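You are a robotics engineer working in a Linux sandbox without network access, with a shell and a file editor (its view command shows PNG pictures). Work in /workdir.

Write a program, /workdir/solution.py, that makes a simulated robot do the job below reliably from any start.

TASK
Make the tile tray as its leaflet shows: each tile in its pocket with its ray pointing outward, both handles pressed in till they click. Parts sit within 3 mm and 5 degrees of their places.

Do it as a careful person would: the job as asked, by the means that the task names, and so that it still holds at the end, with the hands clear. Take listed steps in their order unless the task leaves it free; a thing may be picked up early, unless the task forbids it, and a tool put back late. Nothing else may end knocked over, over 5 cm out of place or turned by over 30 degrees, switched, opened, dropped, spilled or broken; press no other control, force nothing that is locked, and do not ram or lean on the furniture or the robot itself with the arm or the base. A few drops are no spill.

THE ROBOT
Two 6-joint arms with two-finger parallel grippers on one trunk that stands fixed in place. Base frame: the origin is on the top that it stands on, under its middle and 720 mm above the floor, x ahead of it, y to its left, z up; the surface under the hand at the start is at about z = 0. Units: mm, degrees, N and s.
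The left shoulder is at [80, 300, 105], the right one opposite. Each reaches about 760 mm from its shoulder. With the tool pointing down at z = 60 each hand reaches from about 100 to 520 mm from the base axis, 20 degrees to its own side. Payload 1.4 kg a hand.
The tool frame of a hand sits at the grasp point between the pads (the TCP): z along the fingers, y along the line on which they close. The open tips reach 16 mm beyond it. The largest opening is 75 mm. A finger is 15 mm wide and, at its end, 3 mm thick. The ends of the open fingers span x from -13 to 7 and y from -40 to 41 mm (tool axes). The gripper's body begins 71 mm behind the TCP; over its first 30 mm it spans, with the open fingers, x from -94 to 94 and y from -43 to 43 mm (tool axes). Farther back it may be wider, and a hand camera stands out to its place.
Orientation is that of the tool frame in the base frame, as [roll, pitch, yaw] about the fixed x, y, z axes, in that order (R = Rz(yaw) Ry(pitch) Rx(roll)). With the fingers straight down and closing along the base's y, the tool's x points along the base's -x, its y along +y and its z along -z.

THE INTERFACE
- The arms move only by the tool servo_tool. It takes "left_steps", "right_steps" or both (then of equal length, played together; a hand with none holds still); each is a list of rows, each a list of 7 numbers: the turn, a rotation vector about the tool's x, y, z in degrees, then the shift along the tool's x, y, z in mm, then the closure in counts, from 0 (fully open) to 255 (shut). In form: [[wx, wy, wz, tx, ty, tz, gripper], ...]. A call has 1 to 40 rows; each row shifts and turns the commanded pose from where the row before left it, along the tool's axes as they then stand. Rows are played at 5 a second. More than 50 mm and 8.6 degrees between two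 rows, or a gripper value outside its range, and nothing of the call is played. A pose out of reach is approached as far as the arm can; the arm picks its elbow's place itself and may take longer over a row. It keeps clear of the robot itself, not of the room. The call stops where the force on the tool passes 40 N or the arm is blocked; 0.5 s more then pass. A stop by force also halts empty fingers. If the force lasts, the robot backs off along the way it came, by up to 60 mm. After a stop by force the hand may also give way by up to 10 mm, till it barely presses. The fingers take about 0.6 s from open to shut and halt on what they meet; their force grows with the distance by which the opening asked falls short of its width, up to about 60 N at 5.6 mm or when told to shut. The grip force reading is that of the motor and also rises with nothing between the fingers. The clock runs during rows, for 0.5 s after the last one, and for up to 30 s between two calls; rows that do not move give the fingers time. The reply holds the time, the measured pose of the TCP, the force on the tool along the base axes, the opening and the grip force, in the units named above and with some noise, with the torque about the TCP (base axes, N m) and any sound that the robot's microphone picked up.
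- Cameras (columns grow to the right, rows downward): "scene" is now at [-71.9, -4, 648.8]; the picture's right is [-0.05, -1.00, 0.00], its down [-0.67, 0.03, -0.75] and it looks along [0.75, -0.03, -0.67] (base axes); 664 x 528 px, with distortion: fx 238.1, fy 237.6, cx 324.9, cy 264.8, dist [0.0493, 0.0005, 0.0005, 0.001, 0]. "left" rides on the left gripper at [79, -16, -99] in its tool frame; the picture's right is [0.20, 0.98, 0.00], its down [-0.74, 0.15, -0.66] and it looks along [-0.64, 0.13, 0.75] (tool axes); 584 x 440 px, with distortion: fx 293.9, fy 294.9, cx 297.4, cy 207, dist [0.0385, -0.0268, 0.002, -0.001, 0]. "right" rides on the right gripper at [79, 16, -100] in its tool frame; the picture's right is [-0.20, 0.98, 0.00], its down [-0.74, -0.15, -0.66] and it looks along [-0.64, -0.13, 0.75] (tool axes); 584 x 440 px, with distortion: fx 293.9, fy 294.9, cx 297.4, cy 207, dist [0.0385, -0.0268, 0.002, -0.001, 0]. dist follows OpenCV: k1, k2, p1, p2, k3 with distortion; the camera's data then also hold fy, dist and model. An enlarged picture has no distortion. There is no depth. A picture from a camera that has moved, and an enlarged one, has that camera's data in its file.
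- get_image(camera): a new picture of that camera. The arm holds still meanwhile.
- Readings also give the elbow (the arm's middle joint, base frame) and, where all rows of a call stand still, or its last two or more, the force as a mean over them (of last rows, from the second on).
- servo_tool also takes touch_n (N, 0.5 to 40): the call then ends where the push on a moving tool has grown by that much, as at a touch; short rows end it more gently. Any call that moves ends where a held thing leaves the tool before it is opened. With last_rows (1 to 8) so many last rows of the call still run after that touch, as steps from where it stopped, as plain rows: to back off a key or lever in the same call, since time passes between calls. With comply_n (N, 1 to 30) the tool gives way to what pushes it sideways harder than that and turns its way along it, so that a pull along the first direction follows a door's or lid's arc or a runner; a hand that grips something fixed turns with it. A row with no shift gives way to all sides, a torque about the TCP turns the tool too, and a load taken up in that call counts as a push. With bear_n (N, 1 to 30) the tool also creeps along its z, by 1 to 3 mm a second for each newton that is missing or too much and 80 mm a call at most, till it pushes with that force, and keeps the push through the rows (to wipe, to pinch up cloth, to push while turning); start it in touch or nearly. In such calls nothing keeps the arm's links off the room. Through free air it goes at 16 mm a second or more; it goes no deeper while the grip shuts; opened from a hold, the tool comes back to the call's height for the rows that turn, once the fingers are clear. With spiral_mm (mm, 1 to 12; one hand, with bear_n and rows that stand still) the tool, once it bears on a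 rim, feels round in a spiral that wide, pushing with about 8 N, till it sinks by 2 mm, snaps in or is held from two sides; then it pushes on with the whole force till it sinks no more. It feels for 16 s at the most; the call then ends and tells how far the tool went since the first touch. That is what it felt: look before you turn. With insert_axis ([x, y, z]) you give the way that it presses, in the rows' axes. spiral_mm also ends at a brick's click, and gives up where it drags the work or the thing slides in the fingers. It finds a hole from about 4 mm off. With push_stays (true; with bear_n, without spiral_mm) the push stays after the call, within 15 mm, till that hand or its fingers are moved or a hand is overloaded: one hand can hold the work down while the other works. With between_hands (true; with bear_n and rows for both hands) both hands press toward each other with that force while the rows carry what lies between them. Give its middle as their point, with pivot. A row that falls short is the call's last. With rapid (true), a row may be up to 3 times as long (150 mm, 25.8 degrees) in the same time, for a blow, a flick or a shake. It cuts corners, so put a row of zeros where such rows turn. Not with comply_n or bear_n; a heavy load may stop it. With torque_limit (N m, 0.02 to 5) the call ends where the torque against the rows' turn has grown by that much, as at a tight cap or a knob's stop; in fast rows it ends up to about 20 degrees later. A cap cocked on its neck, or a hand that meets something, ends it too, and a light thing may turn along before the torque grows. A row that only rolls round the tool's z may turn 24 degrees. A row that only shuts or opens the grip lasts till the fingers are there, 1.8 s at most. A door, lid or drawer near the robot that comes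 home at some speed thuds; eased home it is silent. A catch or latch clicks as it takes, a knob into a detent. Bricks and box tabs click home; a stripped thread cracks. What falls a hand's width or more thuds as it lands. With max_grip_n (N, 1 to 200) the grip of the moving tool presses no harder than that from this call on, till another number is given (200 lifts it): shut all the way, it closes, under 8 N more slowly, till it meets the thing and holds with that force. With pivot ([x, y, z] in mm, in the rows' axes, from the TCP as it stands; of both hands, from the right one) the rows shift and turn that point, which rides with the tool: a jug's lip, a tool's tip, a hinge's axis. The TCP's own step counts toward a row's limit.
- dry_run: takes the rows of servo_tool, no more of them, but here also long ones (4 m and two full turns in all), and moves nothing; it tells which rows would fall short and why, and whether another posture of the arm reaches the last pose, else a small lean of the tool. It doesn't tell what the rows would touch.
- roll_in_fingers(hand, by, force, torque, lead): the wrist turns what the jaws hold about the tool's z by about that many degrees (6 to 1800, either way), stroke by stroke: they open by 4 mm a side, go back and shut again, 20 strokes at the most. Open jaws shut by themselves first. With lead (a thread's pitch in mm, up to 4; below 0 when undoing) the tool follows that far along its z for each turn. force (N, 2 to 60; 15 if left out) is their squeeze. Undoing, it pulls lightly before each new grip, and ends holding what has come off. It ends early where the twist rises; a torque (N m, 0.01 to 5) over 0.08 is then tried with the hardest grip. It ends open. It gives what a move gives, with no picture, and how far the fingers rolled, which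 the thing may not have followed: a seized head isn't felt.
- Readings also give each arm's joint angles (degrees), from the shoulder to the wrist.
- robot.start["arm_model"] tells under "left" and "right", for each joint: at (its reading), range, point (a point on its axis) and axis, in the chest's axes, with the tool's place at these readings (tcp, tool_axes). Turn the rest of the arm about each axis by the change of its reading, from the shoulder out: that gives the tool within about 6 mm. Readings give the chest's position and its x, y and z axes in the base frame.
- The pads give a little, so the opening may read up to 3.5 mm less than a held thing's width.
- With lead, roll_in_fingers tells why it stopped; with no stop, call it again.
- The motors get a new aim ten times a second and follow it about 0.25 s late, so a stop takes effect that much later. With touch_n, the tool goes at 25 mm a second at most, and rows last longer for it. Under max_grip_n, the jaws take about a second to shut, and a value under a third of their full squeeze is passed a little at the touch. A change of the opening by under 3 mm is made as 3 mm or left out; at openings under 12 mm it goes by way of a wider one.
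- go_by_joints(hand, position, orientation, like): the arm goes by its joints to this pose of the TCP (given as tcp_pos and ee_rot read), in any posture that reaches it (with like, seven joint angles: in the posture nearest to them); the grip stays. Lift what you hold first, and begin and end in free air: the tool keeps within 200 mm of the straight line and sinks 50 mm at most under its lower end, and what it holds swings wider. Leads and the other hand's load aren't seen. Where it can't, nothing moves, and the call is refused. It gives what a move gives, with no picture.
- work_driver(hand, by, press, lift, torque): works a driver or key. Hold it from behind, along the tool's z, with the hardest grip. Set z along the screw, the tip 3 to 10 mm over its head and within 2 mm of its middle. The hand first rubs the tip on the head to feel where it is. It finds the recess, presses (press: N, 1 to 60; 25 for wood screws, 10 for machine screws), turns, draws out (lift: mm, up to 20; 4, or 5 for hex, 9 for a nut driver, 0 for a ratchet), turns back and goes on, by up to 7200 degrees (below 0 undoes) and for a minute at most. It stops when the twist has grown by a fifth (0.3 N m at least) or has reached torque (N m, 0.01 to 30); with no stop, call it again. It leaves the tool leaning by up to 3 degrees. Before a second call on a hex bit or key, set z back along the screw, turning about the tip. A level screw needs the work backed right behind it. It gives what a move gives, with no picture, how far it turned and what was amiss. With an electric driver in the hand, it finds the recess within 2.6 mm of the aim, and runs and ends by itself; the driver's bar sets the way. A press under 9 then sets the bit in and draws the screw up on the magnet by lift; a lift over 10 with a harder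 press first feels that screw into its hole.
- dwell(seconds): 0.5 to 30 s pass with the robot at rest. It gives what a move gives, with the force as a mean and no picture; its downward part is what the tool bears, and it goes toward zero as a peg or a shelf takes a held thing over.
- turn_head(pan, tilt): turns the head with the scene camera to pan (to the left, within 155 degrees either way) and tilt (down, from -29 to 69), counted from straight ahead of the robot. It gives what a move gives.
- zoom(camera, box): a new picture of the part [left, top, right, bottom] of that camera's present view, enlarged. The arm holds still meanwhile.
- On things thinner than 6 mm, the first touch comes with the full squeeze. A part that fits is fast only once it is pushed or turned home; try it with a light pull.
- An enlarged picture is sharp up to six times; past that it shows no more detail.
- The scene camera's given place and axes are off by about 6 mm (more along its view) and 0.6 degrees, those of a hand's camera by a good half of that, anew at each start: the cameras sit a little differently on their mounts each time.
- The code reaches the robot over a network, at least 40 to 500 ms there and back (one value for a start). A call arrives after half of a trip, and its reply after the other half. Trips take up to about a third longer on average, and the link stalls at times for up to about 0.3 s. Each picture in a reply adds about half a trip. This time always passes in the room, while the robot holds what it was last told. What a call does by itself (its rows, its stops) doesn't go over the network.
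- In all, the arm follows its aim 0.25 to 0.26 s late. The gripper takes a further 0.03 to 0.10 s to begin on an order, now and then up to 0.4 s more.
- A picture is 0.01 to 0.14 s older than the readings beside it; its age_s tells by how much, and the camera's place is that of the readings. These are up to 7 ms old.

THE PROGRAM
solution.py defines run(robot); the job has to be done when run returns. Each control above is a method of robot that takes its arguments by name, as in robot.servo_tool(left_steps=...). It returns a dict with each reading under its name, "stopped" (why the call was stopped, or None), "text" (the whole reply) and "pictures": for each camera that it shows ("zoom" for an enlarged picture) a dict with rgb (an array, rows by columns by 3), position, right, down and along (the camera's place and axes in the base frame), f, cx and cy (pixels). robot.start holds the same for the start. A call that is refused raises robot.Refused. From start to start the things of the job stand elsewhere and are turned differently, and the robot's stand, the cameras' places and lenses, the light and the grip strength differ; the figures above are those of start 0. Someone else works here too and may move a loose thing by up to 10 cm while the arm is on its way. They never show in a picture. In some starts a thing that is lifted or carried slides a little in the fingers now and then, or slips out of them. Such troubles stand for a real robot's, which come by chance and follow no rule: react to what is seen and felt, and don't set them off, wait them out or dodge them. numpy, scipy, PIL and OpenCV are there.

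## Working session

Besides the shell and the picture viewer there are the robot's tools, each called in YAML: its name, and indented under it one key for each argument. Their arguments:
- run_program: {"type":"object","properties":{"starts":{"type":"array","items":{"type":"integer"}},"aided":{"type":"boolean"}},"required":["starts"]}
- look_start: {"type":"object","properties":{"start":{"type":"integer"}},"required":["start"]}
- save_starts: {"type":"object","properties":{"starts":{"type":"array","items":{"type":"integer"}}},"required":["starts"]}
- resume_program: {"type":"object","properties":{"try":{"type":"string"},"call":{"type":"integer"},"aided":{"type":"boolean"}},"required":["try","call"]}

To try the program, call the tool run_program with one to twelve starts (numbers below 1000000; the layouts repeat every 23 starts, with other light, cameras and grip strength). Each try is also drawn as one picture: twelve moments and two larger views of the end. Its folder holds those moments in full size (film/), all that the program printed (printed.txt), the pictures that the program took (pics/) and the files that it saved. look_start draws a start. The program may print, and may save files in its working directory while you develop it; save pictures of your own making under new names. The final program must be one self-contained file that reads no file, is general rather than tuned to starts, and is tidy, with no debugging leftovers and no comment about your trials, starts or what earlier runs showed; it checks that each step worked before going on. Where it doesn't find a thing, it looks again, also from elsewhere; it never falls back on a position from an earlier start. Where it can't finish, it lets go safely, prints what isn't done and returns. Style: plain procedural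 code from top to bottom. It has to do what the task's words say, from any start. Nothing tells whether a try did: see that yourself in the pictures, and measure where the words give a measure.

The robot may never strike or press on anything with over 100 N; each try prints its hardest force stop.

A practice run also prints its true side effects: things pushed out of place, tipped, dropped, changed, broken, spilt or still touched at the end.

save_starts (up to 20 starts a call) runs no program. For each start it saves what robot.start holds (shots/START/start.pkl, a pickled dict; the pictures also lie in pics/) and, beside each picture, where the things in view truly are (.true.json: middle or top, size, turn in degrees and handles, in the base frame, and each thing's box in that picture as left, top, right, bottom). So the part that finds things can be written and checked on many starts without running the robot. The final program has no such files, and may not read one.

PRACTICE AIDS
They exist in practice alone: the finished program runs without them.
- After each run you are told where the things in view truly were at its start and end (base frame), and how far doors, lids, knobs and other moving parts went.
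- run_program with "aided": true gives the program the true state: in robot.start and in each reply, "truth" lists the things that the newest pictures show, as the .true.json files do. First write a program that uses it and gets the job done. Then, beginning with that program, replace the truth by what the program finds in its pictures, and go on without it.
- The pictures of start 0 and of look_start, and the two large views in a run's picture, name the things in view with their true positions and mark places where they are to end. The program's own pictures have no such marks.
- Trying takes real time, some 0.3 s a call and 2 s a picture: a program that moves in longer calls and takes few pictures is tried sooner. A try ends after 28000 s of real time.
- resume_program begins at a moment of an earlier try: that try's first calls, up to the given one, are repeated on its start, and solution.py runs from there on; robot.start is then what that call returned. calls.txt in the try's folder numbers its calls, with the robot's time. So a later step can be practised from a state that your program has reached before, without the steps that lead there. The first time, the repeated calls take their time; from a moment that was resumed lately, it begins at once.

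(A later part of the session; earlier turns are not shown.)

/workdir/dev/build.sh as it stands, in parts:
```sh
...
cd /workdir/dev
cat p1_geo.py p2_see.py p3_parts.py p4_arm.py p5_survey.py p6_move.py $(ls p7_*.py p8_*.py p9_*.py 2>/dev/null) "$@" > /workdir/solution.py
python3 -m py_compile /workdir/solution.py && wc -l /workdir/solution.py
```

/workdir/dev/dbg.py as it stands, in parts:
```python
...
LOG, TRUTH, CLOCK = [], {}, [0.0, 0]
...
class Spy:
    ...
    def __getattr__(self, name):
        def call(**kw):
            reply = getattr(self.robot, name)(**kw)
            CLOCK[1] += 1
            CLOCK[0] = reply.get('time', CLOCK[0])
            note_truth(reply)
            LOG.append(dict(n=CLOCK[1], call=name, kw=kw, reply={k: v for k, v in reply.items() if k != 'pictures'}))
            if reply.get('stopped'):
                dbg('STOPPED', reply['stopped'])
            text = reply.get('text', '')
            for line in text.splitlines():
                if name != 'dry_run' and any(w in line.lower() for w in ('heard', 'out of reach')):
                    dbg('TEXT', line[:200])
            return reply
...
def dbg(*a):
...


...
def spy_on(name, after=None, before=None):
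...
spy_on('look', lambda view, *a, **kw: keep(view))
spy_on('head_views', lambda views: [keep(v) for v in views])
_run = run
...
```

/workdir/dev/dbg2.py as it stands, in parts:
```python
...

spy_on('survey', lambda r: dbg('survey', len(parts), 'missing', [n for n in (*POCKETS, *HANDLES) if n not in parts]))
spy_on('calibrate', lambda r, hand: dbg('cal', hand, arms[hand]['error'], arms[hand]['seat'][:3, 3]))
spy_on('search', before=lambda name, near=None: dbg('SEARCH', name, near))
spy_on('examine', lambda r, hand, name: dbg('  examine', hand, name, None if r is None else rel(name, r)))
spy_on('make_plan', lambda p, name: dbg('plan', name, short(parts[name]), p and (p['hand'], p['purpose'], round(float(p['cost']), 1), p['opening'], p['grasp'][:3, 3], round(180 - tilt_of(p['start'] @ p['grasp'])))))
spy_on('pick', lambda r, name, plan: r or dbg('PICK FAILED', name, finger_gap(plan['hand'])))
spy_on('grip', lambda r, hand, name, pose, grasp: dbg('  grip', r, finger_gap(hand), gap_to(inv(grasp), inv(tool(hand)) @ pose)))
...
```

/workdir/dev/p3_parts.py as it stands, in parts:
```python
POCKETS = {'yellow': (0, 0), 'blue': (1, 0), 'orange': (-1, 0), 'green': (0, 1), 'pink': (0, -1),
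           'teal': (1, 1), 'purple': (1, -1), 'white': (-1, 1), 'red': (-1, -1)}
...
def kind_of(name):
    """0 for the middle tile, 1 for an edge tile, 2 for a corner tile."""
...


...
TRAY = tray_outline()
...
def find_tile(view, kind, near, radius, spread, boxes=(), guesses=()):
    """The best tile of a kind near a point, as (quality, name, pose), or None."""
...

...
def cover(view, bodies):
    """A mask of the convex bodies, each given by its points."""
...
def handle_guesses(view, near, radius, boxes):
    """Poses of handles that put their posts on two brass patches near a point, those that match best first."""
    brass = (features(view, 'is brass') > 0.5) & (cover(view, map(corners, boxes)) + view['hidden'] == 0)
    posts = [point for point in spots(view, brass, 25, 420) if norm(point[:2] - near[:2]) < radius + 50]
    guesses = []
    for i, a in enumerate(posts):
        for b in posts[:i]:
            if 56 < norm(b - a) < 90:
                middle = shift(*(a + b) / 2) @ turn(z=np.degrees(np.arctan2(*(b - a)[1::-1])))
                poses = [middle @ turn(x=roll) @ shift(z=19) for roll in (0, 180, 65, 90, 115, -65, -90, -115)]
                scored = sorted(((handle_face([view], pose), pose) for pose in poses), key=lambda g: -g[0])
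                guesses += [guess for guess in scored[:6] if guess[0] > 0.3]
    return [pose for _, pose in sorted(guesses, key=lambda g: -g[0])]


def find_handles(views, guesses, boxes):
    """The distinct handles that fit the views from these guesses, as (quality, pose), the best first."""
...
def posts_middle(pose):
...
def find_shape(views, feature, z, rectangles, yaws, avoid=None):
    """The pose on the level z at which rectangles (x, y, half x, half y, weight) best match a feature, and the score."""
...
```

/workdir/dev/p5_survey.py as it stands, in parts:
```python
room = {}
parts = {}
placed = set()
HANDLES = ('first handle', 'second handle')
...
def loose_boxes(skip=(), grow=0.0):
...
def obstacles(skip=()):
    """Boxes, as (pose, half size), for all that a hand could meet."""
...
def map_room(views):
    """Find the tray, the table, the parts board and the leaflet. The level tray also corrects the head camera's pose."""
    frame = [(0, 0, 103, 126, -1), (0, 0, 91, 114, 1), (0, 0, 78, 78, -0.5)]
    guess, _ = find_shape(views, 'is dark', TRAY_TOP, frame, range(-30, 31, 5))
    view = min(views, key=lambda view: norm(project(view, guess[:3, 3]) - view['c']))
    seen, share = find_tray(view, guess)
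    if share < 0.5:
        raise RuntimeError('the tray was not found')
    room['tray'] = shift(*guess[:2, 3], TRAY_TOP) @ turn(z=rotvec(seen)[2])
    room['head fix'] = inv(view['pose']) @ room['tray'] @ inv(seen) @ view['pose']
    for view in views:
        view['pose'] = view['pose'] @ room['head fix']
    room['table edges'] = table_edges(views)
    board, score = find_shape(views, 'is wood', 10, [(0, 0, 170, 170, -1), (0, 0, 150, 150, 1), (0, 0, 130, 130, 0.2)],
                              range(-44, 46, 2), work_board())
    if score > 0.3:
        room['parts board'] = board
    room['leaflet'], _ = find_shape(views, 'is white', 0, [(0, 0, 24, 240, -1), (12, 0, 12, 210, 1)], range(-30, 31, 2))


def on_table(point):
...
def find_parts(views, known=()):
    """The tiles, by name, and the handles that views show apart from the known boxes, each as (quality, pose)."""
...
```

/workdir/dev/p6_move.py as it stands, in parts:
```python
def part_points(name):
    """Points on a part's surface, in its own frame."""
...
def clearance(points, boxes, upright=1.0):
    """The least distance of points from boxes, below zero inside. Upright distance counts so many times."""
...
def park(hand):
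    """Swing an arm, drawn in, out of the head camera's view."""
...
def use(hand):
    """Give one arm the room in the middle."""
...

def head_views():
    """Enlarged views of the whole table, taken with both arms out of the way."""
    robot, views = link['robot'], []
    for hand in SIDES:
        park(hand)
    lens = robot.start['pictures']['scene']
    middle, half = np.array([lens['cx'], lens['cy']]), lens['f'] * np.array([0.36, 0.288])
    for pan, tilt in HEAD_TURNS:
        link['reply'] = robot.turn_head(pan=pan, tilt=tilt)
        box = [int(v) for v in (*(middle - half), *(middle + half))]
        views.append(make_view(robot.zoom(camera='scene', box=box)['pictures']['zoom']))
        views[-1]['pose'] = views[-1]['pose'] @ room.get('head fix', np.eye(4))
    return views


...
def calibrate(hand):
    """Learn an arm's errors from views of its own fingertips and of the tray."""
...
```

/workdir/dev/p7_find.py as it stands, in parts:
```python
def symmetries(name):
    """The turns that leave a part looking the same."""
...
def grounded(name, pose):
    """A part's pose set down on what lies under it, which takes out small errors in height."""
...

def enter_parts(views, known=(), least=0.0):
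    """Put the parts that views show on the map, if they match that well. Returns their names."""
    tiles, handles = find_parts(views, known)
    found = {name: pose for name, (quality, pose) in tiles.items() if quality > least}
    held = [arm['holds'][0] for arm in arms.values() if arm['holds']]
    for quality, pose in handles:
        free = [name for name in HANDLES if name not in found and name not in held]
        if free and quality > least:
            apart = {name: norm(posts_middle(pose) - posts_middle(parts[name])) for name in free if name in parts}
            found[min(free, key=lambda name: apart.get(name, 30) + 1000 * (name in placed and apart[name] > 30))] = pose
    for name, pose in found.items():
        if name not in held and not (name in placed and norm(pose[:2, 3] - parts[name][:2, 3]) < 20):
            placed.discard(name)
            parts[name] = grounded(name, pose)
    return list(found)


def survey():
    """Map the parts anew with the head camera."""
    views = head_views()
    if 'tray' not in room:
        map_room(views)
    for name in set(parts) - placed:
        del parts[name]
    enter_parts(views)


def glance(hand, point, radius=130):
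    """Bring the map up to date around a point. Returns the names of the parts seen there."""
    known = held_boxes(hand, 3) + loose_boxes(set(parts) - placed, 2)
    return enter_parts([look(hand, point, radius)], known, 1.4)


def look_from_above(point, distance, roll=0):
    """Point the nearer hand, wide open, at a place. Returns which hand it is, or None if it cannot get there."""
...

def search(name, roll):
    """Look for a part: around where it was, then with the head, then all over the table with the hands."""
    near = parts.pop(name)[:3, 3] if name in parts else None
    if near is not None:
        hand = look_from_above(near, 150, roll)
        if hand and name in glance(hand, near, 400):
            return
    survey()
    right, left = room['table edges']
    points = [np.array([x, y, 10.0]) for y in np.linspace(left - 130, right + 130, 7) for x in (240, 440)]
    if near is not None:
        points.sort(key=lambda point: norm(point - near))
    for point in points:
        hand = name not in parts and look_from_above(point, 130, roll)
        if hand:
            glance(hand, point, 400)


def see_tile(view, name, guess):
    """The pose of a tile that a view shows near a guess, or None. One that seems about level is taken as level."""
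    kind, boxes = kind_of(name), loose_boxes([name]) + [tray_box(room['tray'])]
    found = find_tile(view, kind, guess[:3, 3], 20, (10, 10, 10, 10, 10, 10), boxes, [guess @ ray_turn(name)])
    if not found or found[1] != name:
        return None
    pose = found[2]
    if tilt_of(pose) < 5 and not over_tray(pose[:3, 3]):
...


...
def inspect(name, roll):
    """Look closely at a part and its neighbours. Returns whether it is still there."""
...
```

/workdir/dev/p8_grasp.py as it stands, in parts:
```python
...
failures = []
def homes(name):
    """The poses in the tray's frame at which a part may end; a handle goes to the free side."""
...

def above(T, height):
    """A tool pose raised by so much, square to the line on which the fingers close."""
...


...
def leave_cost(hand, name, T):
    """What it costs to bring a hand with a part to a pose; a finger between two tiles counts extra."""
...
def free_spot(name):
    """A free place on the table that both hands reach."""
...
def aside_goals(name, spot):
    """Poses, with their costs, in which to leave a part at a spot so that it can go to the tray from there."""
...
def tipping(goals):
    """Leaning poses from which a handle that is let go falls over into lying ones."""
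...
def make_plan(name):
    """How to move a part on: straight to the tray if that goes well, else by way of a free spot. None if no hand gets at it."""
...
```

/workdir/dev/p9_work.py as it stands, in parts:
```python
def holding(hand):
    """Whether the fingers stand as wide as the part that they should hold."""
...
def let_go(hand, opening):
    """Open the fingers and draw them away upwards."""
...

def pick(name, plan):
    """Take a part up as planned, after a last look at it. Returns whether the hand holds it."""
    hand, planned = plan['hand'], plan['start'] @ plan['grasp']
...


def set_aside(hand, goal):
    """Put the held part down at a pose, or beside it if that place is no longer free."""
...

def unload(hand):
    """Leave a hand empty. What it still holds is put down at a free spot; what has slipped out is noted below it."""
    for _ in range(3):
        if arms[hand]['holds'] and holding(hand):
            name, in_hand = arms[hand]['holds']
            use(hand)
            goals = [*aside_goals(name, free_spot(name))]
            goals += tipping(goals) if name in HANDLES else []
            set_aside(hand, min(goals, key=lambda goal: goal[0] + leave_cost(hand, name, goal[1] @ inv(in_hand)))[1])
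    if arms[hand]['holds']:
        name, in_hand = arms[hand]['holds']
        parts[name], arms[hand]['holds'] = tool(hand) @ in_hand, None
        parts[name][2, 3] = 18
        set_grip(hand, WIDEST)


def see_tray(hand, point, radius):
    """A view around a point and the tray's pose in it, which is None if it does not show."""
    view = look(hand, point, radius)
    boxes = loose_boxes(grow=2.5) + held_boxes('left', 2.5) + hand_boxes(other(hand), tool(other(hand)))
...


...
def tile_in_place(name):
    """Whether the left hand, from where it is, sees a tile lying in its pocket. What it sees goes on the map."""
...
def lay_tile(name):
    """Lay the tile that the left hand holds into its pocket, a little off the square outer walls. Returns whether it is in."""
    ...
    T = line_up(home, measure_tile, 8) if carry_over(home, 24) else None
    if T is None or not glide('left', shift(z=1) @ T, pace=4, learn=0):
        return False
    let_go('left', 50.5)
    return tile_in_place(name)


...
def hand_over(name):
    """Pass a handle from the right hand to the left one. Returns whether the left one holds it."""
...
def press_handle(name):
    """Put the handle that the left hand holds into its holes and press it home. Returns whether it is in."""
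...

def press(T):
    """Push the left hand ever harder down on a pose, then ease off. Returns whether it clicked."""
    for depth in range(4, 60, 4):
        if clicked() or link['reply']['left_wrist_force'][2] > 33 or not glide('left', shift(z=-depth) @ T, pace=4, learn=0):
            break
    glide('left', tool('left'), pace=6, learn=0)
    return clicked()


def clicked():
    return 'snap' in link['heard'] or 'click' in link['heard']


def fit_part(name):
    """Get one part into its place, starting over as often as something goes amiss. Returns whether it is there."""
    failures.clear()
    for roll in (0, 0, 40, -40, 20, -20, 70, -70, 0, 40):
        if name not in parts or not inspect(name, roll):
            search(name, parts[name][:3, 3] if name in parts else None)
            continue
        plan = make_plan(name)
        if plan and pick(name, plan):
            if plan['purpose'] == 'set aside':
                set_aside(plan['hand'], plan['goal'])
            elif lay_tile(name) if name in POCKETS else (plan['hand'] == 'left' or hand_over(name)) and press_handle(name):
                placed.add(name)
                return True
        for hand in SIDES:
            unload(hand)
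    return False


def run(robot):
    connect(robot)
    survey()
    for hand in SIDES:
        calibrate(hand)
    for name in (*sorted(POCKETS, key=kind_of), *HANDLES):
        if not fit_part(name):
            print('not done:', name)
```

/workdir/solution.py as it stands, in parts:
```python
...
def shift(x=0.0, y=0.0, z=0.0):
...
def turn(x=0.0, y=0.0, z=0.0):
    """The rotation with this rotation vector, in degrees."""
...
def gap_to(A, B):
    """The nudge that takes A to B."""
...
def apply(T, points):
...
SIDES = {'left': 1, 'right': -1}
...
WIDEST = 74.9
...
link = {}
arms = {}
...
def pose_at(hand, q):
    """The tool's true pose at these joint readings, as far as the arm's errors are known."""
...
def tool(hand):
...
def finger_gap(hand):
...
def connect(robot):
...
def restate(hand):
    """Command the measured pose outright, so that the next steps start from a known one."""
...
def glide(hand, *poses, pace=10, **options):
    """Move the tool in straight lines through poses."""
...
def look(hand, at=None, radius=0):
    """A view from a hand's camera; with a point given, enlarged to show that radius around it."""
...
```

```bash
cd /workdir; for r in runs/01[3-8]_start*; do grep -H -A3 "left the tool" $r/printed.txt | cut -c1-200; done | head -60
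```

```text
runs/013_start3/printed.txt:[112 202s] STOPPED stopped in row 6 (right hand): the held thing left the tool; the commanded pose is now the measured one
runs/013_start3/printed.txt-Traceback (most recent call last):
runs/013_start3/printed.txt-  File "solution.py", line 1475, in run
runs/013_start3/printed.txt-    _run(Spy(robot))
runs/015_start1/printed.txt:[52 106s] STOPPED stopped in row 6 (left hand): the held thing left the tool; the commanded pose is now the measured one
runs/015_start1/printed.txt-[52 106s] PICK FAILED first handle 0.0
runs/015_start1/printed.txt-[52 106s] UNLOAD left first handle 0.0
runs/015_start1/printed.txt-[56 113s]   examine left first handle [ 0.7 -1.  -2.1 -0.8  0.7]
runs/016_start3/printed.txt:[258 481s] STOPPED stopped in row 7 (right hand): the held thing left the tool; the commanded pose is now the measured one
runs/016_start3/printed.txt-[258 481s] PICK FAILED second handle 0.0
runs/016_start3/printed.txt-[258 481s] UNLOAD right second handle 0.0
runs/016_start3/printed.txt-[263 490s]   examine left second handle [-3.7 -1.1  2.6 -0.7 -0.6]
runs/017_start1/printed.txt:[96 181s] STOPPED stopped in row 11 (right hand): the held thing left the tool; the commanded pose is now the measured one
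runs/017_start1/printed.txt-[97 182s] UNLOAD right second handle 0.0
runs/017_start1/printed.txt-[101 186s]   examine right second handle [-54.7 -49.3  -0.1 -73.   88.1]
runs/017_start1/printed.txt-[101 186s] plan second handle [434.6   1.1   7.4] yaw 14 tilt 178 ('right', 'set aside', 10.2, 28, array([ -1.3,  -0. , -13.5]), 12)
runs/017_start3/printed.txt:[54 113s] STOPPED stopped in row 9 (right hand): the held thing left the tool; the commanded pose is now the measured one
runs/017_start3/printed.txt-[55 115s] UNLOAD right first handle 0.0
runs/017_start3/printed.txt-[60 123s]   examine left first handle [-4.3  0.3  6.6 -0.7 -0.9]
runs/017_start3/printed.txt-[60 123s] plan first handle [217.9 -24.    7.3] yaw 139 tilt 89 ('right', 'hand over', 0.0, 40, array([ 16.5, -12.5,   0. ]), 2)
runs/018_start1/printed.txt:[330 547s] STOPPED stopped in row 6 (left hand): the held thing left the tool; the commanded pose is now the measured one
runs/018_start1/printed.txt-[330 547s] PICK FAILED pink 0.0
runs/018_start1/printed.txt-[330 547s] UNLOAD left pink 0.0
runs/018_start1/printed.txt-[335 558s]   examine right pink [-6.8 -2.3 -2.7  0.4  0. ]
runs/018_start3/printed.txt:[69 136s] STOPPED stopped in row 6 (left hand): the held thing left the tool; the commanded pose is now the measured one
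runs/018_start3/printed.txt-[69 136s] PICK FAILED yellow 0.0
runs/018_start3/printed.txt-[69 136s] UNLOAD left yellow 0.0
runs/018_start3/printed.txt-[73 139s]   examine left yellow [ -3.9  -0.7   1.8 179.2   0.2]
--
runs/018_start3/printed.txt:[133 233s] STOPPED stopped in row 7 (right hand): the held thing left the tool; the commanded pose is now the measured one
runs/018_start3/printed.txt-[133 233s] PICK FAILED orange 3.4
runs/018_start3/printed.txt-[133 233s] UNLOAD right orange 3.4
runs/018_start3/printed.txt-[137 238s]   examine right orange [-12.3  -5.4  -2.6  -0.3   0.2]
```

```bash
cd /workdir/dev; python3 - <<'E'
def sub(f,a,b):
    s=open(f).read(); assert s.count(a)==1,(f,a,s.count(a)); open(f,'w').write(s.replace(a,b))
def swap(f,a,b,new):
    s=open(f).read(); i=s.index(a); j=s.index(b,i+1) if b else len(s); open(f,'w').write(s[:i]+new+s[j:])
swap('p7_find.py','def enter_parts','def glance','''def fallen(name, pose):
    """A part's pose lowered from the air onto what lies under it."""
    points, boxes = apply(pose, part_points(name)), obstacles([name])
    return shift(z=-next(dz for dz in range(1000) if clearance(points - (0, 0, dz), boxes) < 1)) @ pose


def enter_parts(views, known=(), least=0.0):
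    """Put the loose parts that views show on the map, if they match that well. Returns their names."""
    tiles, handles = find_parts(views, known)
    taken = placed | {arm['holds'][0] for arm in arms.values() if arm['holds']}
    found = {name: pose for name, (quality, pose) in tiles.items() if quality > least and name not in taken}
    for quality, pose in handles:
        free = [name for name in HANDLES if name not in found and name not in taken]
        apart = {name: norm(posts_middle(pose) - posts_middle(parts[name])) for name in HANDLES if name in parts}
        if free and quality > least and all(apart[name] > 30 for name in placed & set(HANDLES)):
            found[min(free, key=lambda name: apart.get(name, 30))] = pose
    for name, pose in found.items():
        parts[name] = grounded(name, pose)
    return list(found)


def map_table():
    """Map the room and the parts with the head camera, from other angles if the tray does not show."""
    for aside in (0, 12, -12, 24):
        views = head_views(aside)
        if map_room(views):
            enter_parts(views)
            return
    raise RuntimeError('the tray was not found')


''')
swap('p7_find.py','def search','def see_tile','''def look_on_tray(name, roll):
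    """Look for a part that has fallen on the tray, where it does not stand out from the tiles."""
    level = room['tray'] @ shift(z=11)
    hand = look_from_above(level[:3, 3], 110, roll)
    if not hand:
        return
    view = look(hand, level[:3, 3], 160)
    view['hidden'] |= cover(view, map(corners, loose_boxes(POCKETS, 4)))
    if name in POCKETS:
        points = apply(level, [(x, y, 0) for x in range(-90, 91, 30) for y in range(-120, 121, 30)])
        tiles = [find_tile(view, kind_of(name), point, 16, (8, 8, 8, 8, 8, 10)) for point in points]
        found = [(tile[0], tile[2]) for tile in tiles if tile and tile[1] == name]
    else:
        bar, _ = find_shape([view], 'is wood', level[2, 3], [(0, 0, 58, 16, -1), (0, 0, 48, 6, 2.5)], range(0, 180, 6))
        found = find_handles([view], [bar @ turn(x=angle) for angle in HANDLE_ROLLS], loose_boxes())
    quality, pose = max(found, key=lambda part: part[0], default=(0, None))
    if quality > 1.3:
        parts[name] = pose


def search(name):
    """Look for a part around where it was, then with the head, on the tray and all over the table. Returns whether it is found."""
    near = parts.pop(name)[:3, 3] if name in parts else room['tray'][:3, 3]
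    right, left = room['table edges']
    points = sorted((np.array([x, y, 10.0]) for y in np.linspace(right + 130, left - 130, 7) for x in (240, 440)),
                    key=lambda point: norm(point - near))
    for roll in (0, 50):
        for k, point in enumerate([near, *points]):
            hand = look_from_above(point, 140, roll)
            if hand:
                glance(hand, point, 400)
            if k == 0 and name not in parts:
                enter_parts(head_views(roll / 5))
            if k == 0 and name not in parts:
                look_on_tray(name, roll)
            if name in parts:
                return True
    return False


''')
sub('p3_parts.py','for roll in (0, 180, 65, 90, 115, -65, -90, -115)]','for roll in HANDLE_ROLLS]')
sub('p3_parts.py','RINGS =','HANDLE_ROLLS = (0, 180, 65, 90, 115, -65, -90, -115)\nRINGS =')
sub('p6_move.py','def head_views():','def head_views(aside):')
sub('p6_move.py','pan=pan, tilt=tilt','pan=pan + aside, tilt=tilt')
sub('p5_survey.py','''    if share < 0.5:
        raise RuntimeError('the tray was not found')
''','''    if share < 0.5:
        return False
''')
sub('p5_survey.py','''    """Find the tray, the table, the parts board and the leaflet. The level tray also corrects the head camera's pose."""''',
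'''    """Find the tray, the table, the parts board and the leaflet. The level tray also corrects the head camera's pose.
    Returns whether the views show the tray."""''')
sub('p5_survey.py','''range(-30, 31, 2))
''','''range(-30, 31, 2))
    return True
''')
sub('p8_grasp.py','''def above(T, height):''','''def near_home(name):
    """Whether a part is mapped within a few mm and degrees of a place where it may end."""
    return any(abs(gap_to(room['tray'] @ home @ same, parts[name])).max() < 8 for home in homes(name) for same in symmetries(name))


def above(T, height):''')
sub('p9_work.py','''def pick(name, plan):
    """Take a part up as planned, after a last look at it. Returns whether the hand holds it."""''','''def take(name, plan):
    """Grip a part as planned, after a last look at it. Returns whether the hand holds it."""''')
sub('p9_work.py','''    del parts[name]
    return glide(hand, above(T, 20), above(T, 45)) and holding(hand)
''','''    del parts[name]
    return True


def lift(hand):
    """Raise what a hand has gripped. Returns whether it still holds it."""
    T = pose_at(hand, arms[hand]['goal'])
    return glide(hand, above(T, 20), above(T, 45)) and holding(hand)
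''')
swap('p9_work.py','def unload','def see_tray','''def unload(hand):
    """Leave a hand empty. What it holds is put down at a free spot, else right below it; what has slipped out is noted there."""
    for _ in range(3):
        if arms[hand]['holds'] and holding(hand):
            name, in_hand = arms[hand]['holds']
            use(hand)
            goals = aside_goals(name, free_spot(name))
            goals += tipping(goals) if name in HANDLES else []
            set_aside(hand, min(goals, key=lambda goal: goal[0] + leave_cost(hand, name, goal[1] @ inv(in_hand)))[1])
    if arms[hand]['holds']:
        name, in_hand = arms[hand]['holds']
        below = fallen(name, tool(hand) @ in_hand)
        if holding(hand):
            glide(hand, below @ inv(in_hand), pace=4, learn=0)
            let_go(hand, WIDEST)
        parts[name], arms[hand]['holds'] = below, None


''')
sub('p9_work.py','''    if T is None or not glide('left', shift(z=1) @ T, pace=4, learn=0):
        return False
    let_go('left', 50.5)
''','''    failures.append(room['tray'] @ home @ inv(arms['left']['holds'][1]))
    if T is None or not glide('left', shift(z=1) @ T, pace=4, learn=0):
        return False
    let_go('left', 50.5)
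''')
swap('p9_work.py','def press(T)',None,'''def press(T):
    """Push the left hand ever harder down on a pose, then ease off. Returns whether it clicked."""
    for depth in range(4, 64, 4):
        if clicked() or link['reply']['left_wrist_force'][2] > 35 or not glide('left', shift(z=-depth) @ T, pace=4, learn=0):
            break
    glide('left', tool('left'), pace=6, learn=0)
    return clicked()


def clicked():
    return 'snap' in link['heard'] or 'click' in link['heard']


def carry_out(name, plan):
    """Move a part on as planned. Returns whether it is then in its place.

    A handle that already stands in its holes is only pressed: if it has clicked before, lifting it would lift the tray."""
    standing = name in HANDLES and near_home(name) and plan['purpose'] == 'fit'
    if not take(name, plan):
        return False
    if standing:
        link['heard'] = ''
        press(tool('left'))
        let_go('left', 34)
        return clicked() or near_home(name)
    if not lift(plan['hand']):
        return False
    if plan['purpose'] == 'set aside':
        set_aside(plan['hand'], plan['goal'])
        return False
    if name in POCKETS:
        return lay_tile(name)
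    return (plan['purpose'] == 'fit' or hand_over(name)) and press_handle(name)


def fit_part(name):
    """Get one part into its place, starting over where something goes amiss. Returns whether it is there."""
    failures.clear()
    for roll in (0, 0, 40, -40, 20, -20, 70, -70, 0, 40):
        if name not in parts or not inspect(name, roll):
            if not search(name):
                return False
        elif name in POCKETS and near_home(name) and tile_in_place(name):
            return True
        else:
            plan = make_plan(name)
            if plan and carry_out(name, plan):
                return True
            for hand in SIDES:
                unload(hand)
    return False


def fit_parts(names):
    """Fit parts whose order is free; one that fails gets a second turn after the others. Returns whether all are in."""
    for name in [*names, *names]:
        if name not in placed and fit_part(name):
            placed.add(name)
    return placed.issuperset(names)


def tiles_still_in():
    """Look the tray over and refit the tiles that are not in their pockets. Returns whether they all are."""
    look_from_above(room['tray'][:3, 3], 100)
    placed.difference_update([name for name in POCKETS if not tile_in_place(name)])
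    return fit_parts(POCKETS)


def run(robot):
    connect(robot)
    try:
        map_table()
        for hand in SIDES:
            calibrate(hand)
        middle, edge, corner = ([name for name in POCKETS if kind_of(name) == kind] for kind in range(3))
        if fit_parts(middle) and fit_parts(edge) and fit_parts(corner) and tiles_still_in() and fit_parts(HANDLES):
            tiles_still_in()
    except (RuntimeError, robot.Refused) as trouble:
        print('Stopped:', trouble)
        for hand in SIDES:
            restate(hand)
    for hand in SIDES:
        unload(hand)
    for hand in SIDES:
        park(hand)
    missing = [name for name in (*POCKETS, *HANDLES) if name not in placed]
    print('Not in place: ' + ', '.join(missing) if missing else 'The tray is finished.')
''')
sub('dbg2.py',"spy_on('survey', lambda r:","spy_on('map_table', lambda r:")
sub('dbg2.py',"spy_on('search', before=lambda name, near=None: dbg('SEARCH', name, near))","spy_on('search', lambda r, name: dbg('SEARCH done', r), lambda name: dbg('SEARCH', name, parts.get(name, np.eye(4))[:3, 3]))\nspy_on('look_on_tray', lambda r, name, roll: dbg('ON TRAY', name in parts))\nspy_on('restate', before=lambda hand: dbg('RESTATE', hand))")
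sub('dbg2.py',"spy_on('pick', lambda r, name, plan: r or dbg('PICK FAILED', name, finger_gap(plan['hand'])))","spy_on('take', lambda r, name, plan: r or dbg('TAKE FAILED', name, finger_gap(plan['hand'])))\nspy_on('lift', lambda r, hand: r or dbg('LIFT FAILED', finger_gap(hand)))")
sub('dbg.py',"spy_on('head_views', lambda views:","spy_on('head_views', lambda views, aside:")
sub('dbg.py',"""            reply = getattr(self.robot, name)(**kw)
""","""            if CLOCK[1] >= 1100:
                raise OverflowError('call cap')
            reply = getattr(self.robot, name)(**kw)
""")
E
grep -n "survey" p*.py; cat x3.py; ./build.sh dbg.py dbg2.py; python3 -m pyflakes ../solution.py 2>/dev/null | head
```

```text
def run(robot):
    connect(robot)
    survey()
    for hand in SIDES:
        calibrate(hand)
    for name in HANDLES:
        if not fit_part(name):
            print('not done:', name)
1840 /workdir/solution.py
```

run_program:
  starts: [4,5,6,7,8,9,10,11]
  aided: true

```text
start 4: the program ran to its end; ended at 1196 s after 669 calls; force stops 0; side effects: none; picture: runs/019_start4/film.png
truly, at the start (base frame, mm): teal tile middle [224.0, 582.0, 12.0], turned 5.0 degrees; blue tile middle [384.0, 579.0, 13.0], turned -154.0 degrees; purple tile middle [463.0, -233.0, 15.0], turned -171.0 degrees; green tile middle [284.0, -245.0, 15.0], turned 143.0 degrees; yellow tile middle [516.0, 513.0, 13.0], turned -104.0 degrees; pink tile middle [390.0, -160.0, 15.0], turned 60.0 degrees; white tile middle [365.0, 445.0, 15.0], turned 3.0 degrees; orange tile middle [461.0, -153.0, 15.0], turned 82.0 degrees; red tile middle [276.0, 430.0, 15.0], turned -18.0 degrees; tray handle middle [452.0, 191.0, 23.0], turned -125.0 degrees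; tray handle middle [399.0, 26.0, 6.0], turned -148.0 degrees; tile parts board middle [343.0, -253.0, 5.0], turned -100.0 degrees; tile work board middle [355.0, 345.0, 11.0], turned -90.0 degrees; tray frame middle [310.0, 247.0, 17.0], turned -90.0 degrees; order tray middle [430.0, 980.0, 195.0], turned -90.0 degrees
truly, at the end (base frame, mm): teal tile middle [363.0, 300.0, 24.0], turned -90.0 degrees; blue tile middle [363.0, 248.0, 24.0], turned -90.0 degrees; purple tile middle [362.0, 193.0, 24.0], turned -90.0 degrees; green tile middle [309.0, 299.0, 24.0], turned -90.0 degrees; yellow tile middle [309.0, 247.0, 24.0], turned -180.0 degrees; pink tile middle [310.0, 193.0, 24.0], turned -90.0 degrees; white tile middle [257.0, 300.0, 24.0], turned -90.0 degrees; orange tile middle [257.0, 246.0, 24.0], turned -90.0 degrees; red tile middle [257.0, 193.0, 24.0], turned -90.0 degrees; tray handle middle [309.0, 345.0, 36.0], turned -89.0 degrees; tray handle middle [310.0, 149.0, 36.0], turned -89.0 degrees; tile parts board middle [343.0, -253.0, 5.0], turned -100.0 degrees

start 5: the program ran to its end; ended at 867 s after 616 calls; force stops 0; side effects: none; picture: runs/019_start5/film.png
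truly, at the start (base frame, mm): teal tile middle [445.0, 334.0, 15.0], turned 2.0 degrees; blue tile middle [348.0, 481.0, 12.0], turned 93.0 degrees; purple tile middle [352.0, -245.0, 15.0], turned 88.0 degrees; green tile middle [433.0, -345.0, 15.0], turned -89.0 degrees; yellow tile middle [464.0, 422.0, 15.0], turned -93.0 degrees; pink tile middle [225.0, -221.0, 15.0], turned 1.0 degrees; white tile middle [523.0, 268.0, 12.0], turned -132.0 degrees; orange tile middle [456.0, -236.0, 15.0], turned -162.0 degrees; red tile middle [299.0, 343.0, 15.0], turned -30.0 degrees; tray handle middle [426.0, 139.0, 16.0], turned 174.0 degrees; tray handle middle [481.0, -91.0, 6.0], turned 5.0 degrees; tile work board middle [355.0, 245.0, 11.0], turned -90.0 degrees; tile parts board middle [337.0, -326.0, 5.0], turned -92.0 degrees; tray frame middle [310.0, 147.0, 17.0], turned -90.0 degrees; tile tray leaflet middle [640.0, 10.0, 133.0], turned -90.0 degrees
truly, at the end (base frame, mm): teal tile middle [363.0, 201.0, 24.0], turned -90.0 degrees; blue tile middle [362.0, 148.0, 24.0], turned -90.0 degrees; purple tile middle [363.0, 93.0, 24.0], turned -90.0 degrees; green tile middle [309.0, 200.0, 24.0], turned -90.0 degrees; yellow tile middle [309.0, 146.0, 24.0], turned -180.0 degrees; pink tile middle [310.0, 94.0, 24.0], turned -90.0 degrees; white tile middle [257.0, 200.0, 24.0], turned -90.0 degrees; orange tile middle [257.0, 146.0, 24.0], turned -90.0 degrees; red tile middle [257.0, 93.0, 24.0], turned -90.0 degrees; tray handle middle [310.0, 49.0, 36.0], turned -90.0 degrees; tray handle middle [309.0, 245.0, 36.0], turned -90.0 degrees; tile parts board middle [337.0, -326.0, 5.0], turned -92.0 degrees

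start 6: the program ran to its end; ended at 350 s after 213 calls; force stops 0; side effects: none; picture: runs/019_start6/film.png
truly, at the start (base frame, mm): teal tile middle [242.0, 635.0, 11.0], turned -97.0 degrees; blue tile middle [330.0, 565.0, 15.0], turned -177.0 degrees; purple tile middle [231.0, -287.0, 15.0], turned 107.0 degrees; green tile middle [212.0, -171.0, 15.0], turned -71.0 degrees; yellow tile middle [412.0, 478.0, 15.0], turned 167.0 degrees; pink tile middle [165.0, -24.0, 10.0], turned -23.0 degrees; white tile middle [466.0, 589.0, 14.0], turned 126.0 degrees; orange tile middle [422.0, -140.0, 15.0], turned 97.0 degrees; red tile middle [248.0, 458.0, 15.0], turned -87.0 degrees; tray handle middle [415.0, 317.0, 16.0], turned 86.0 degrees; tray handle middle [378.0, 71.0, 6.0], turned 179.0 degrees; tile parts board middle [306.0, -206.0, 5.0], turned -91.0 degrees; tile work board middle [305.0, 395.0, 11.0], turned -90.0 degrees; tray frame middle [260.0, 297.0, 17.0], turned -90.0 degrees; order tray middle [380.0, 1030.0, 195.0], turned -90.0 degrees
truly, at the end (base frame, mm): teal tile middle [242.0, 635.0, 11.0], turned -97.0 degrees; blue tile middle [315.0, 296.0, 24.0], turned -90.0 degrees; purple tile middle [231.0, -287.0, 15.0], turned 107.0 degrees; green tile middle [212.0, -171.0, 15.0], turned -71.0 degrees; yellow tile middle [260.0, 297.0, 24.0], turned 180.0 degrees; pink tile middle [165.0, -24.0, 10.0], turned -23.0 degrees; white tile middle [466.0, 589.0, 13.0], turned 126.0 degrees; orange tile middle [208.0, 297.0, 24.0], turned -91.0 degrees; red tile middle [248.0, 458.0, 15.0], turned -87.0 degrees; tray handle middle [415.0, 317.0, 16.0], turned 86.0 degrees; tray handle middle [378.0,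 71.0, 6.0], turned 179.0 degrees; tile parts board middle [306.0, -206.0, 5.0], turned -91.0 degrees

start 7: the program ran to its end; ended at 1001 s after 635 calls; force stops 0; side effects: none; picture: runs/019_start7/film.png
truly, at the start (base frame, mm): teal tile middle [299.0, 563.0, 15.0], turned 113.0 degrees; blue tile middle [423.0, 567.0, 15.0], turned -145.0 degrees; purple tile middle [308.0, -160.0, 15.0], turned 106.0 degrees; green tile middle [265.0, -295.0, 15.0], turned -50.0 degrees; yellow tile middle [451.0, 417.0, 15.0], turned -114.0 degrees; pink tile middle [499.0, -141.0, 15.0], turned 78.0 degrees; white tile middle [380.0, 430.0, 15.0], turned 92.0 degrees; orange tile middle [399.0, -282.0, 15.0], turned 172.0 degrees; red tile middle [318.0, 404.0, 15.0], turned 91.0 degrees; tray handle middle [429.0, 203.0, 16.0], turned 175.0 degrees; tray handle middle [441.0, 19.0, 6.0], turned -60.0 degrees; tile work board middle [355.0, 345.0, 11.0], turned -90.0 degrees; tile parts board middle [372.0, -240.0, 5.0], turned -89.0 degrees; tray frame middle [310.0, 247.0, 17.0], turned -90.0 degrees; tile tray leaflet middle [647.0, 116.0, 133.0], turned -90.0 degrees
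truly, at the end (base frame, mm): teal tile middle [364.0, 300.0, 24.0], turned -90.0 degrees; blue tile middle [364.0, 247.0, 24.0], turned -90.0 degrees; purple tile middle [364.0, 194.0, 24.0], turned -91.0 degrees; green tile middle [311.0, 300.0, 24.0], turned -90.0 degrees; yellow tile middle [311.0, 247.0, 24.0], turned 180.0 degrees; pink tile middle [312.0, 195.0, 24.0], turned -90.0 degrees; white tile middle [258.0, 300.0, 24.0], turned -90.0 degrees; orange tile middle [258.0, 248.0, 24.0], turned -90.0 degrees; red tile middle [257.0, 195.0, 24.0], turned -90.0 degrees; tray handle middle [311.0, 149.0, 36.0], turned -90.0 degrees; tray handle middle [311.0, 345.0, 36.0], turned -90.0 degrees; tile parts board middle [372.0, -240.0, 5.0], turned -89.0 degrees

start 8: the program ran to its end; ended at 320 s after 187 calls; force stops 0; side effects: none; picture: runs/019_start8/film.png
truly, at the start (base frame, mm): teal tile middle [295.0, 515.0, 15.0], turned -94.0 degrees; blue tile middle [387.0, 533.0, 15.0], turned 96.0 degrees; purple tile middle [378.0, -311.0, 15.0], turned 158.0 degrees; green tile middle [324.0, -147.0, 15.0], turned -9.0 degrees; yellow tile middle [485.0, 523.0, 15.0], turned 20.0 degrees; pink tile middle [459.0, -156.0, 15.0], turned 116.0 degrees; white tile middle [345.0, 436.0, 15.0], turned 29.0 degrees; orange tile middle [477.0, -269.0, 15.0], turned 54.0 degrees; red tile middle [501.0, 443.0, 15.0], turned -51.0 degrees; tray handle middle [401.0, 50.0, 6.0], turned 129.0 degrees; tray handle middle [501.0, 407.0, 16.0], turned 66.0 degrees; tile parts board middle [375.0, -240.0, 5.0], turned -90.0 degrees; tile work board middle [355.0, 345.0, 11.0], turned -90.0 degrees; tray frame middle [310.0,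 247.0, 17.0], turned -90.0 degrees
truly, at the end (base frame, mm): teal tile middle [295.0, 515.0, 15.0], turned -94.0 degrees; blue tile middle [363.0, 248.0, 24.0], turned -90.0 degrees; purple tile middle [378.0, -311.0, 15.0], turned 158.0 degrees; green tile middle [228.0, 9.0, 5.0], turned -90.0 degrees; yellow tile middle [308.0, 248.0, 24.0], turned 0.0 degrees; pink tile middle [459.0, -156.0, 15.0], turned 116.0 degrees; white tile middle [345.0, 436.0, 15.0], turned 29.0 degrees; orange tile middle [256.0, 247.0, 24.0], turned -90.0 degrees; red tile middle [501.0, 443.0, 15.0], turned -51.0 degrees; tray handle middle [401.0, 50.0, 6.0], turned 129.0 degrees; tray handle middle [500.0, 407.0, 16.0], turned 64.0 degrees; tile parts board middle [375.0, -240.0, 5.0], turned -90.0 degrees

start 9: the program ran to its end; ended at 1401 s after 970 calls; force stops 0; side effects: none; picture: runs/019_start9/film.png
truly, at the start (base frame, mm): teal tile middle [283.0, 386.0, 15.0], turned 99.0 degrees; blue tile middle [394.0, 357.0, 15.0], turned 151.0 degrees; purple tile middle [216.0, -236.0, 15.0], turned -2.0 degrees; green tile middle [478.0, -238.0, 15.0], turned 13.0 degrees; yellow tile middle [492.0, 482.0, 12.0], turned -137.0 degrees; pink tile middle [331.0, -233.0, 15.0], turned -176.0 degrees; white tile middle [498.0, 348.0, 15.0], turned -112.0 degrees; orange tile middle [400.0, -375.0, 15.0], turned -159.0 degrees; red tile middle [271.0, 303.0, 15.0], turned -83.0 degrees; tray handle middle [452.0, 189.0, 16.0], turned -155.0 degrees; tray handle middle [462.0, -55.0, 6.0], turned 111.0 degrees; tile parts board middle [359.0, -319.0, 5.0], turned -91.0 degrees; tile work board middle [355.0, 245.0, 11.0], turned -90.0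 degrees; tray frame middle [310.0, 147.0, 17.0], turned -90.0 degrees; tile tray leaflet middle [640.0, 10.0, 133.0], turned -90.0 degrees
truly, at the end (base frame, mm): teal tile middle [364.0, 201.0, 24.0], turned -90.0 degrees; blue tile middle [364.0, 149.0, 24.0], turned -90.0 degrees; purple tile middle [363.0, 94.0, 24.0], turned -90.0 degrees; green tile middle [310.0, 201.0, 24.0], turned -90.0 degrees; yellow tile middle [310.0, 148.0, 24.0], turned 180.0 degrees; pink tile middle [312.0, 95.0, 24.0], turned -90.0 degrees; white tile middle [258.0, 201.0, 24.0], turned -90.0 degrees; orange tile middle [258.0, 147.0, 24.0], turned -90.0 degrees; red tile middle [257.0, 95.0, 24.0], turned -90.0 degrees; tray handle middle [311.0, 50.0, 36.0], turned 90.0 degrees; tray handle middle [311.0, 246.0, 36.0], turned -91.0 degrees; tile parts board middle [359.0, -319.0, 5.0], turned -91.0 degrees

start 10: the program ran to its end; ended at 368 s after 229 calls; force stops 0; side effects: none; picture: runs/019_start10/film.png
truly, at the start (base frame, mm): blue tile middle [367.0, 513.0, 15.0], turned 36.0 degrees; purple tile middle [507.0, -265.0, 15.0], turned 48.0 degrees; green tile middle [462.0, -397.0, 15.0], turned -159.0 degrees; yellow tile middle [498.0, 379.0, 15.0], turned 153.0 degrees; pink tile middle [278.0, -196.0, 15.0], turned -8.0 degrees; white tile middle [361.0, 403.0, 15.0], turned -93.0 degrees; orange tile middle [382.0, -396.0, 15.0], turned -100.0 degrees; red tile middle [281.0, 373.0, 15.0], turned -43.0 degrees; tray handle middle [460.0, 239.0, 16.0], turned 38.0 degrees; tray handle middle [467.0, -5.0, 6.0], turned 57.0 degrees; tile parts board middle [403.0, -334.0, 5.0], turned -93.0 degrees; tile work board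 middle [355.0, 295.0, 11.0], turned -90.0 degrees; tray frame middle [310.0, 197.0, 17.0], turned -90.0 degrees; tile tray leaflet middle [640.0, 60.0, 133.0], turned -90.0 degrees
truly, at the end (base frame, mm): teal tile middle [263.0, 468.0, 15.0], turned -154.0 degrees; blue tile middle [362.0, 196.0, 24.0], turned -90.0 degrees; purple tile middle [507.0, -265.0, 15.0], turned 48.0 degrees; green tile middle [309.0, 249.0, 24.0], turned -90.0 degrees; yellow tile middle [310.0, 196.0, 24.0], turned 90.0 degrees; pink tile middle [278.0, -196.0, 15.0], turned -8.0 degrees; white tile middle [361.0, 403.0, 15.0], turned -93.0 degrees; orange tile middle [258.0, 197.0, 24.0], turned -90.0 degrees; red tile middle [281.0, 373.0, 15.0], turned -43.0 degrees; tray handle middle [460.0, 239.0, 16.0], turned 38.0 degrees; tray handle middle [467.0, -5.0, 6.0], turned 57.0 degrees; tile parts board middle [403.0, -334.0, 5.0], turned -93.0 degrees

start 11: the program ran to its end; ended at 1054 s after 727 calls; force stops 0; side effects: none; picture: runs/019_start11/film.png
truly, at the start (base frame, mm): teal tile middle [276.0, 518.0, 15.0], turned 73.0 degrees; blue tile middle [385.0, 586.0, 11.0], turned -9.0 degrees; purple tile middle [405.0, -197.0, 15.0], turned 11.0 degrees; green tile middle [329.0, -255.0, 15.0], turned -93.0 degrees; yellow tile middle [504.0, 443.0, 15.0], turned 31.0 degrees; pink tile middle [459.0, -115.0, 15.0], turned -7.0 degrees; white tile middle [469.0, 525.0, 15.0], turned 175.0 degrees; orange tile middle [320.0, -179.0, 15.0], turned -57.0 degrees; red tile middle [339.0, 426.0, 15.0], turned -55.0 degrees; tray handle middle [492.0, 228.0, 16.0], turned -132.0 degrees; tray handle middle [429.0, 41.0, 6.0],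 turned 68.0 degrees; tile parts board middle [362.0, -186.0, 5.0], turned -87.0 degrees; tile work board middle [355.0, 345.0, 11.0], turned -90.0 degrees; tray frame middle [310.0, 247.0, 17.0], turned -90.0 degrees; order tray middle [430.0, 980.0, 195.0], turned -90.0 degrees
truly, at the end (base frame, mm): teal tile middle [364.0, 300.0, 24.0], turned -90.0 degrees; blue tile middle [364.0, 248.0, 24.0], turned -90.0 degrees; purple tile middle [363.0, 194.0, 24.0], turned -90.0 degrees; green tile middle [312.0, 301.0, 24.0], turned -90.0 degrees; yellow tile middle [311.0, 248.0, 24.0], turned -1.0 degrees; pink tile middle [310.0, 195.0, 24.0], turned -90.0 degrees; white tile middle [257.0, 301.0, 24.0], turned -90.0 degrees; orange tile middle [258.0, 248.0, 24.0], turned -90.0 degrees; red tile middle [258.0, 194.0, 24.0], turned -90.0 degrees; tray handle middle [311.0, 346.0, 36.0], turned -90.0 degrees; tray handle middle [310.0, 150.0, 36.0], turned -90.0 degrees; tile parts board middle [362.0, -186.0, 5.0], turned -87.0 degrees
```

```bash
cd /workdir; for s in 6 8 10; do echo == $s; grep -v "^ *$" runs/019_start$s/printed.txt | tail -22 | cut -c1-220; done
```

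```text
== 6
[150 240s]   examine right orange [-9.8 -1.6 -1.  -0.6  0. ]
[150 240s] plan orange [ 419.2 -156.6   20. ] yaw -174 tilt 0 ('right', 'set aside', 6.8, 70, array([0. , 1.5, 9.5]), 0)
[153 248s]   examine right orange [-9.8 -1.7 -1.9 -0.7  0.2]
[157 255s]   grip True 47.0 [-0.3  0.4 -1.6 -0.2 -0.2 -0.3]
[162 266s]   let go; lag [-0.7  1.6  2.9  0.2 -0.   0.5]
[169 280s]   examine left orange [-3.7 -1.3  2.5 -0.8  0.1]
[169 280s] plan orange [249.3   3.7  10. ] yaw 0 tilt 0 ('left', 'fit', 0.8, 70, array([ 4.3,  0. , 10. ]), 10)
[172 286s]   examine left orange [-3.5 -0.9  2.7 -0.5  0.1]
[175 291s]   grip True 47.0 [-0.4  0.5 -0.7 -0.  -0.  -0. ]
[179 296s]   measure [-1.   0.9  0.3  0.   0.4  0.1] slid [ 1.   0.6 -0.5  0.5  1.  -0.6] off [ 1.7  0.4 23.4 -0.6  0.3  0.9] true [ 2.   0.  23.6]
[188 310s]   measure [-0.8  0.1  0.1  0.1  0.4 -0.3] slid [ 0.1  0.1  0.4  0.   0.8 -0.1] off [ 0.   0.9  8.1 -0.2  0.7  0.5] true [0.  1.  8.6]
[196 322s]   measure [-0.8 -0.1  0.2  0.1  0.4 -0.3] slid [ 0.2  0.1 -0.1 -0.1  0.3  0. ] off [ 0.3  0.6  8.2  0.3  0.6 -0. ] true [0.  0.  8.6]
[196 322s]   line_up True
[197 323s]   let go; lag [-0.3 -0.3  2.   0.1  0.1 -0.1]
[202 327s] IN PLACE orange [-0.8  0.   0.7 -0.3 -0.7 -0.6] truth (array([ 0. ,  0. , -0.4]), -1.0, 0)
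[205 330s]   examine right green [-9.8  0.3 -2.9 -0.3  0.2]
[205 330s] plan green [ 209.2 -185.7   20.1] yaw 19 tilt 0 ('left', 'fit', 2.8, 70, array([ 0. ,  9.3, 10.5]), 10)
Stopped: row 16 steps farther than a row can; nothing moved
[206 335s] RESTATE left
[207 336s] RESTATE right
Not in place: green, pink, teal, purple, white, red, first handle, second handle
[212 350s] end; cpu 31
== 8
[125 215s]   let go; lag [-0.2  1.   4.1  0.4 -0.1  0.1]
[132 227s]   examine left orange [-2.4 -1.3  1.1 -0.5  0.2]
[132 227s] plan orange [221.6  -1.3  10.1] yaw -160 tilt 0 ('left', 'fit', 0.0, 70, array([1.5, 0. , 9.5]), 0)
[135 234s]   examine left orange [-1.1 -1.2  1.7 -0.5  0.1]
[139 241s]   grip True 47.0 [-0.7 -0.2 -1.6  0.1 -0.2 -0.5]
[143 249s]   measure [-2.8  0.7  0.4 -0.  -0.1  0.3] slid [-1.5 -0.  -1.  -0.1 -0.1 -0.2] off [ 5.8 -0.3 25.1  0.6 -0.6 -0.1] true [ 6.   0.  24.6]
[147 253s]   measure [-3.5 -0.4  0.2  0.  -0.  -0.1] slid [-0.2  0.1 -0.4 -0.1  0.1 -0.1] off [ 1.4  1.3  9.2 -0.3 -0.2  0.4] true [1.  1.  8.6]
[154 263s]   measure [-3.3 -0.3  0.1  0.  -0.  -0.2] slid [ 0.1 -0.1  0.1 -0.3  0.4  0. ] off [0.4 0.1 8.  0.2 0.4 0. ] true [0.  0.  7.6]
[154 263s]   line_up True
[155 264s]   let go; lag [ 0.   0.   3.4  0.   0.1 -0.1]
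[160 269s] IN PLACE orange [-0.3 -0.7  0.3 -0.1 -0.8 -0. ] truth (array([ 0. ,  0. , -0.4]), 0.0, 0)
[164 273s]   examine right green [-8.3 -0.4 -4.6  0.9  0.1]
[164 273s] plan green [ 310.7 -152.3   19.9] yaw 82 tilt 0 ('left', 'fit', 2.9, 70, array([ 0. ,  4.1, 10.9]), 20)
[168 283s]   examine left green [ 0.  -2.8  4.4  0.7  0.2]
[173 291s]   grip True 46.8 [ 2.   1.6  3.2 -0.2  0.5 -0.2]
Stopped: row 5 steps farther than a row can; nothing moved
[173 291s] RESTATE left
[174 292s] RESTATE right
[175 293s] UNLOAD left green 46.8
[179 300s]   let go; lag [ 0.8 -0.1  5.7  0.   0.1 -0.2]
Not in place: green, pink, teal, purple, white, red, first handle, second handle
[186 320s] end; cpu 28
== 10
[165 261s]   grip True 47.1 [-0.7 -0.3 -1.5 -0.1 -0.3  0. ]
[170 271s]   let go; lag [-1.3  1.1  3.   0.2  0.1 -0.2]
[177 281s]   examine left green [-3.  -2.4  4.6  0.2  0.1]
[177 281s] plan green [220.    0.6  10.1] yaw -1 tilt 0 ('left', 'fit', 0.0, 70, array([-0. , -1.5,  9.5]), 0)
[180 286s]   examine left green [-3.1 -2.4  5.1  0.1  0.1]
[184 293s]   grip True 47.1 [-0.5  0.6 -0.9  0.1 -0.2 -0.3]
[188 298s]   measure [-0.9  1.4  0.2 -0.1 -0.1 -0. ] slid [ 0.5  0.2 -1.5  0.  -0.5 -0.3] off [ 3.6 -1.7 26.9  0.4  0.2  0.8] true [ 4.  -1.  26.6]
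[194 306s]   measure [-1.9  0.2  0.2  0.  -0.1 -0.4] slid [-0.1  0.  -0.1  0.1  0.5  0. ] off [0.4 0.3 8.3 0.4 0.1 0.5] true [0.  1.  7.6]
[197 309s]   measure [-1.9  0.4  0.4 -0.  -0.1 -0.3] slid [ 2.8 -1.   1.9 -0.1 -9.1  0.1] off [-0.6  2.1  5.6 -9.1  0.2 -0.2] true [-1.   0.   6.6]
[201 313s]   measure [-2.6  0.5  0.6 -0.1  0.  -0.4] slid [-2.7  0.5 -2.   0.3  9.1 -0.1] off [ 1.1 -3.9  9.9  9.5  0.   0.1] true [ 1.  -3.   9.6]
[208 324s]   measure [-1.9  0.1  0.1 -0.  -0.1 -0.4] slid [-0.3  0.2  0.1 -0.2 -0.3  0.1] off [-0.5 -0.5  8.  -0.8  0.1 -0.1] true [-1.   0.   7.6]
[208 324s]   line_up True
[209 325s]   let go; lag [-1.2 -0.2  2.2 -0.2  0.  -0.1]
[214 329s] IN PLACE green [-0.3  0.3  0.8 -1.   0.2  0.2] truth (array([-1. , -1. , -0.4]), 0.0, 0)
[218 336s]   examine right pink [-5.8 -1.3 -2.5  0.5  0.2]
[218 336s] plan pink [ 270.2 -188.3   20. ] yaw 82 tilt 0 ('left', 'fit', 3.9, 70, array([ 0. ,  4.3, 10. ]), 10)
[222 347s]   examine left pink [-1.  -6.  12.4 -0.3  0.2]
Stopped: row 1 steps farther than a row can; nothing moved
[222 347s] RESTATE left
[223 349s] RESTATE right
Not in place: pink, teal, purple, white, red, first handle, second handle
[228 368s] end; cpu 30
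```

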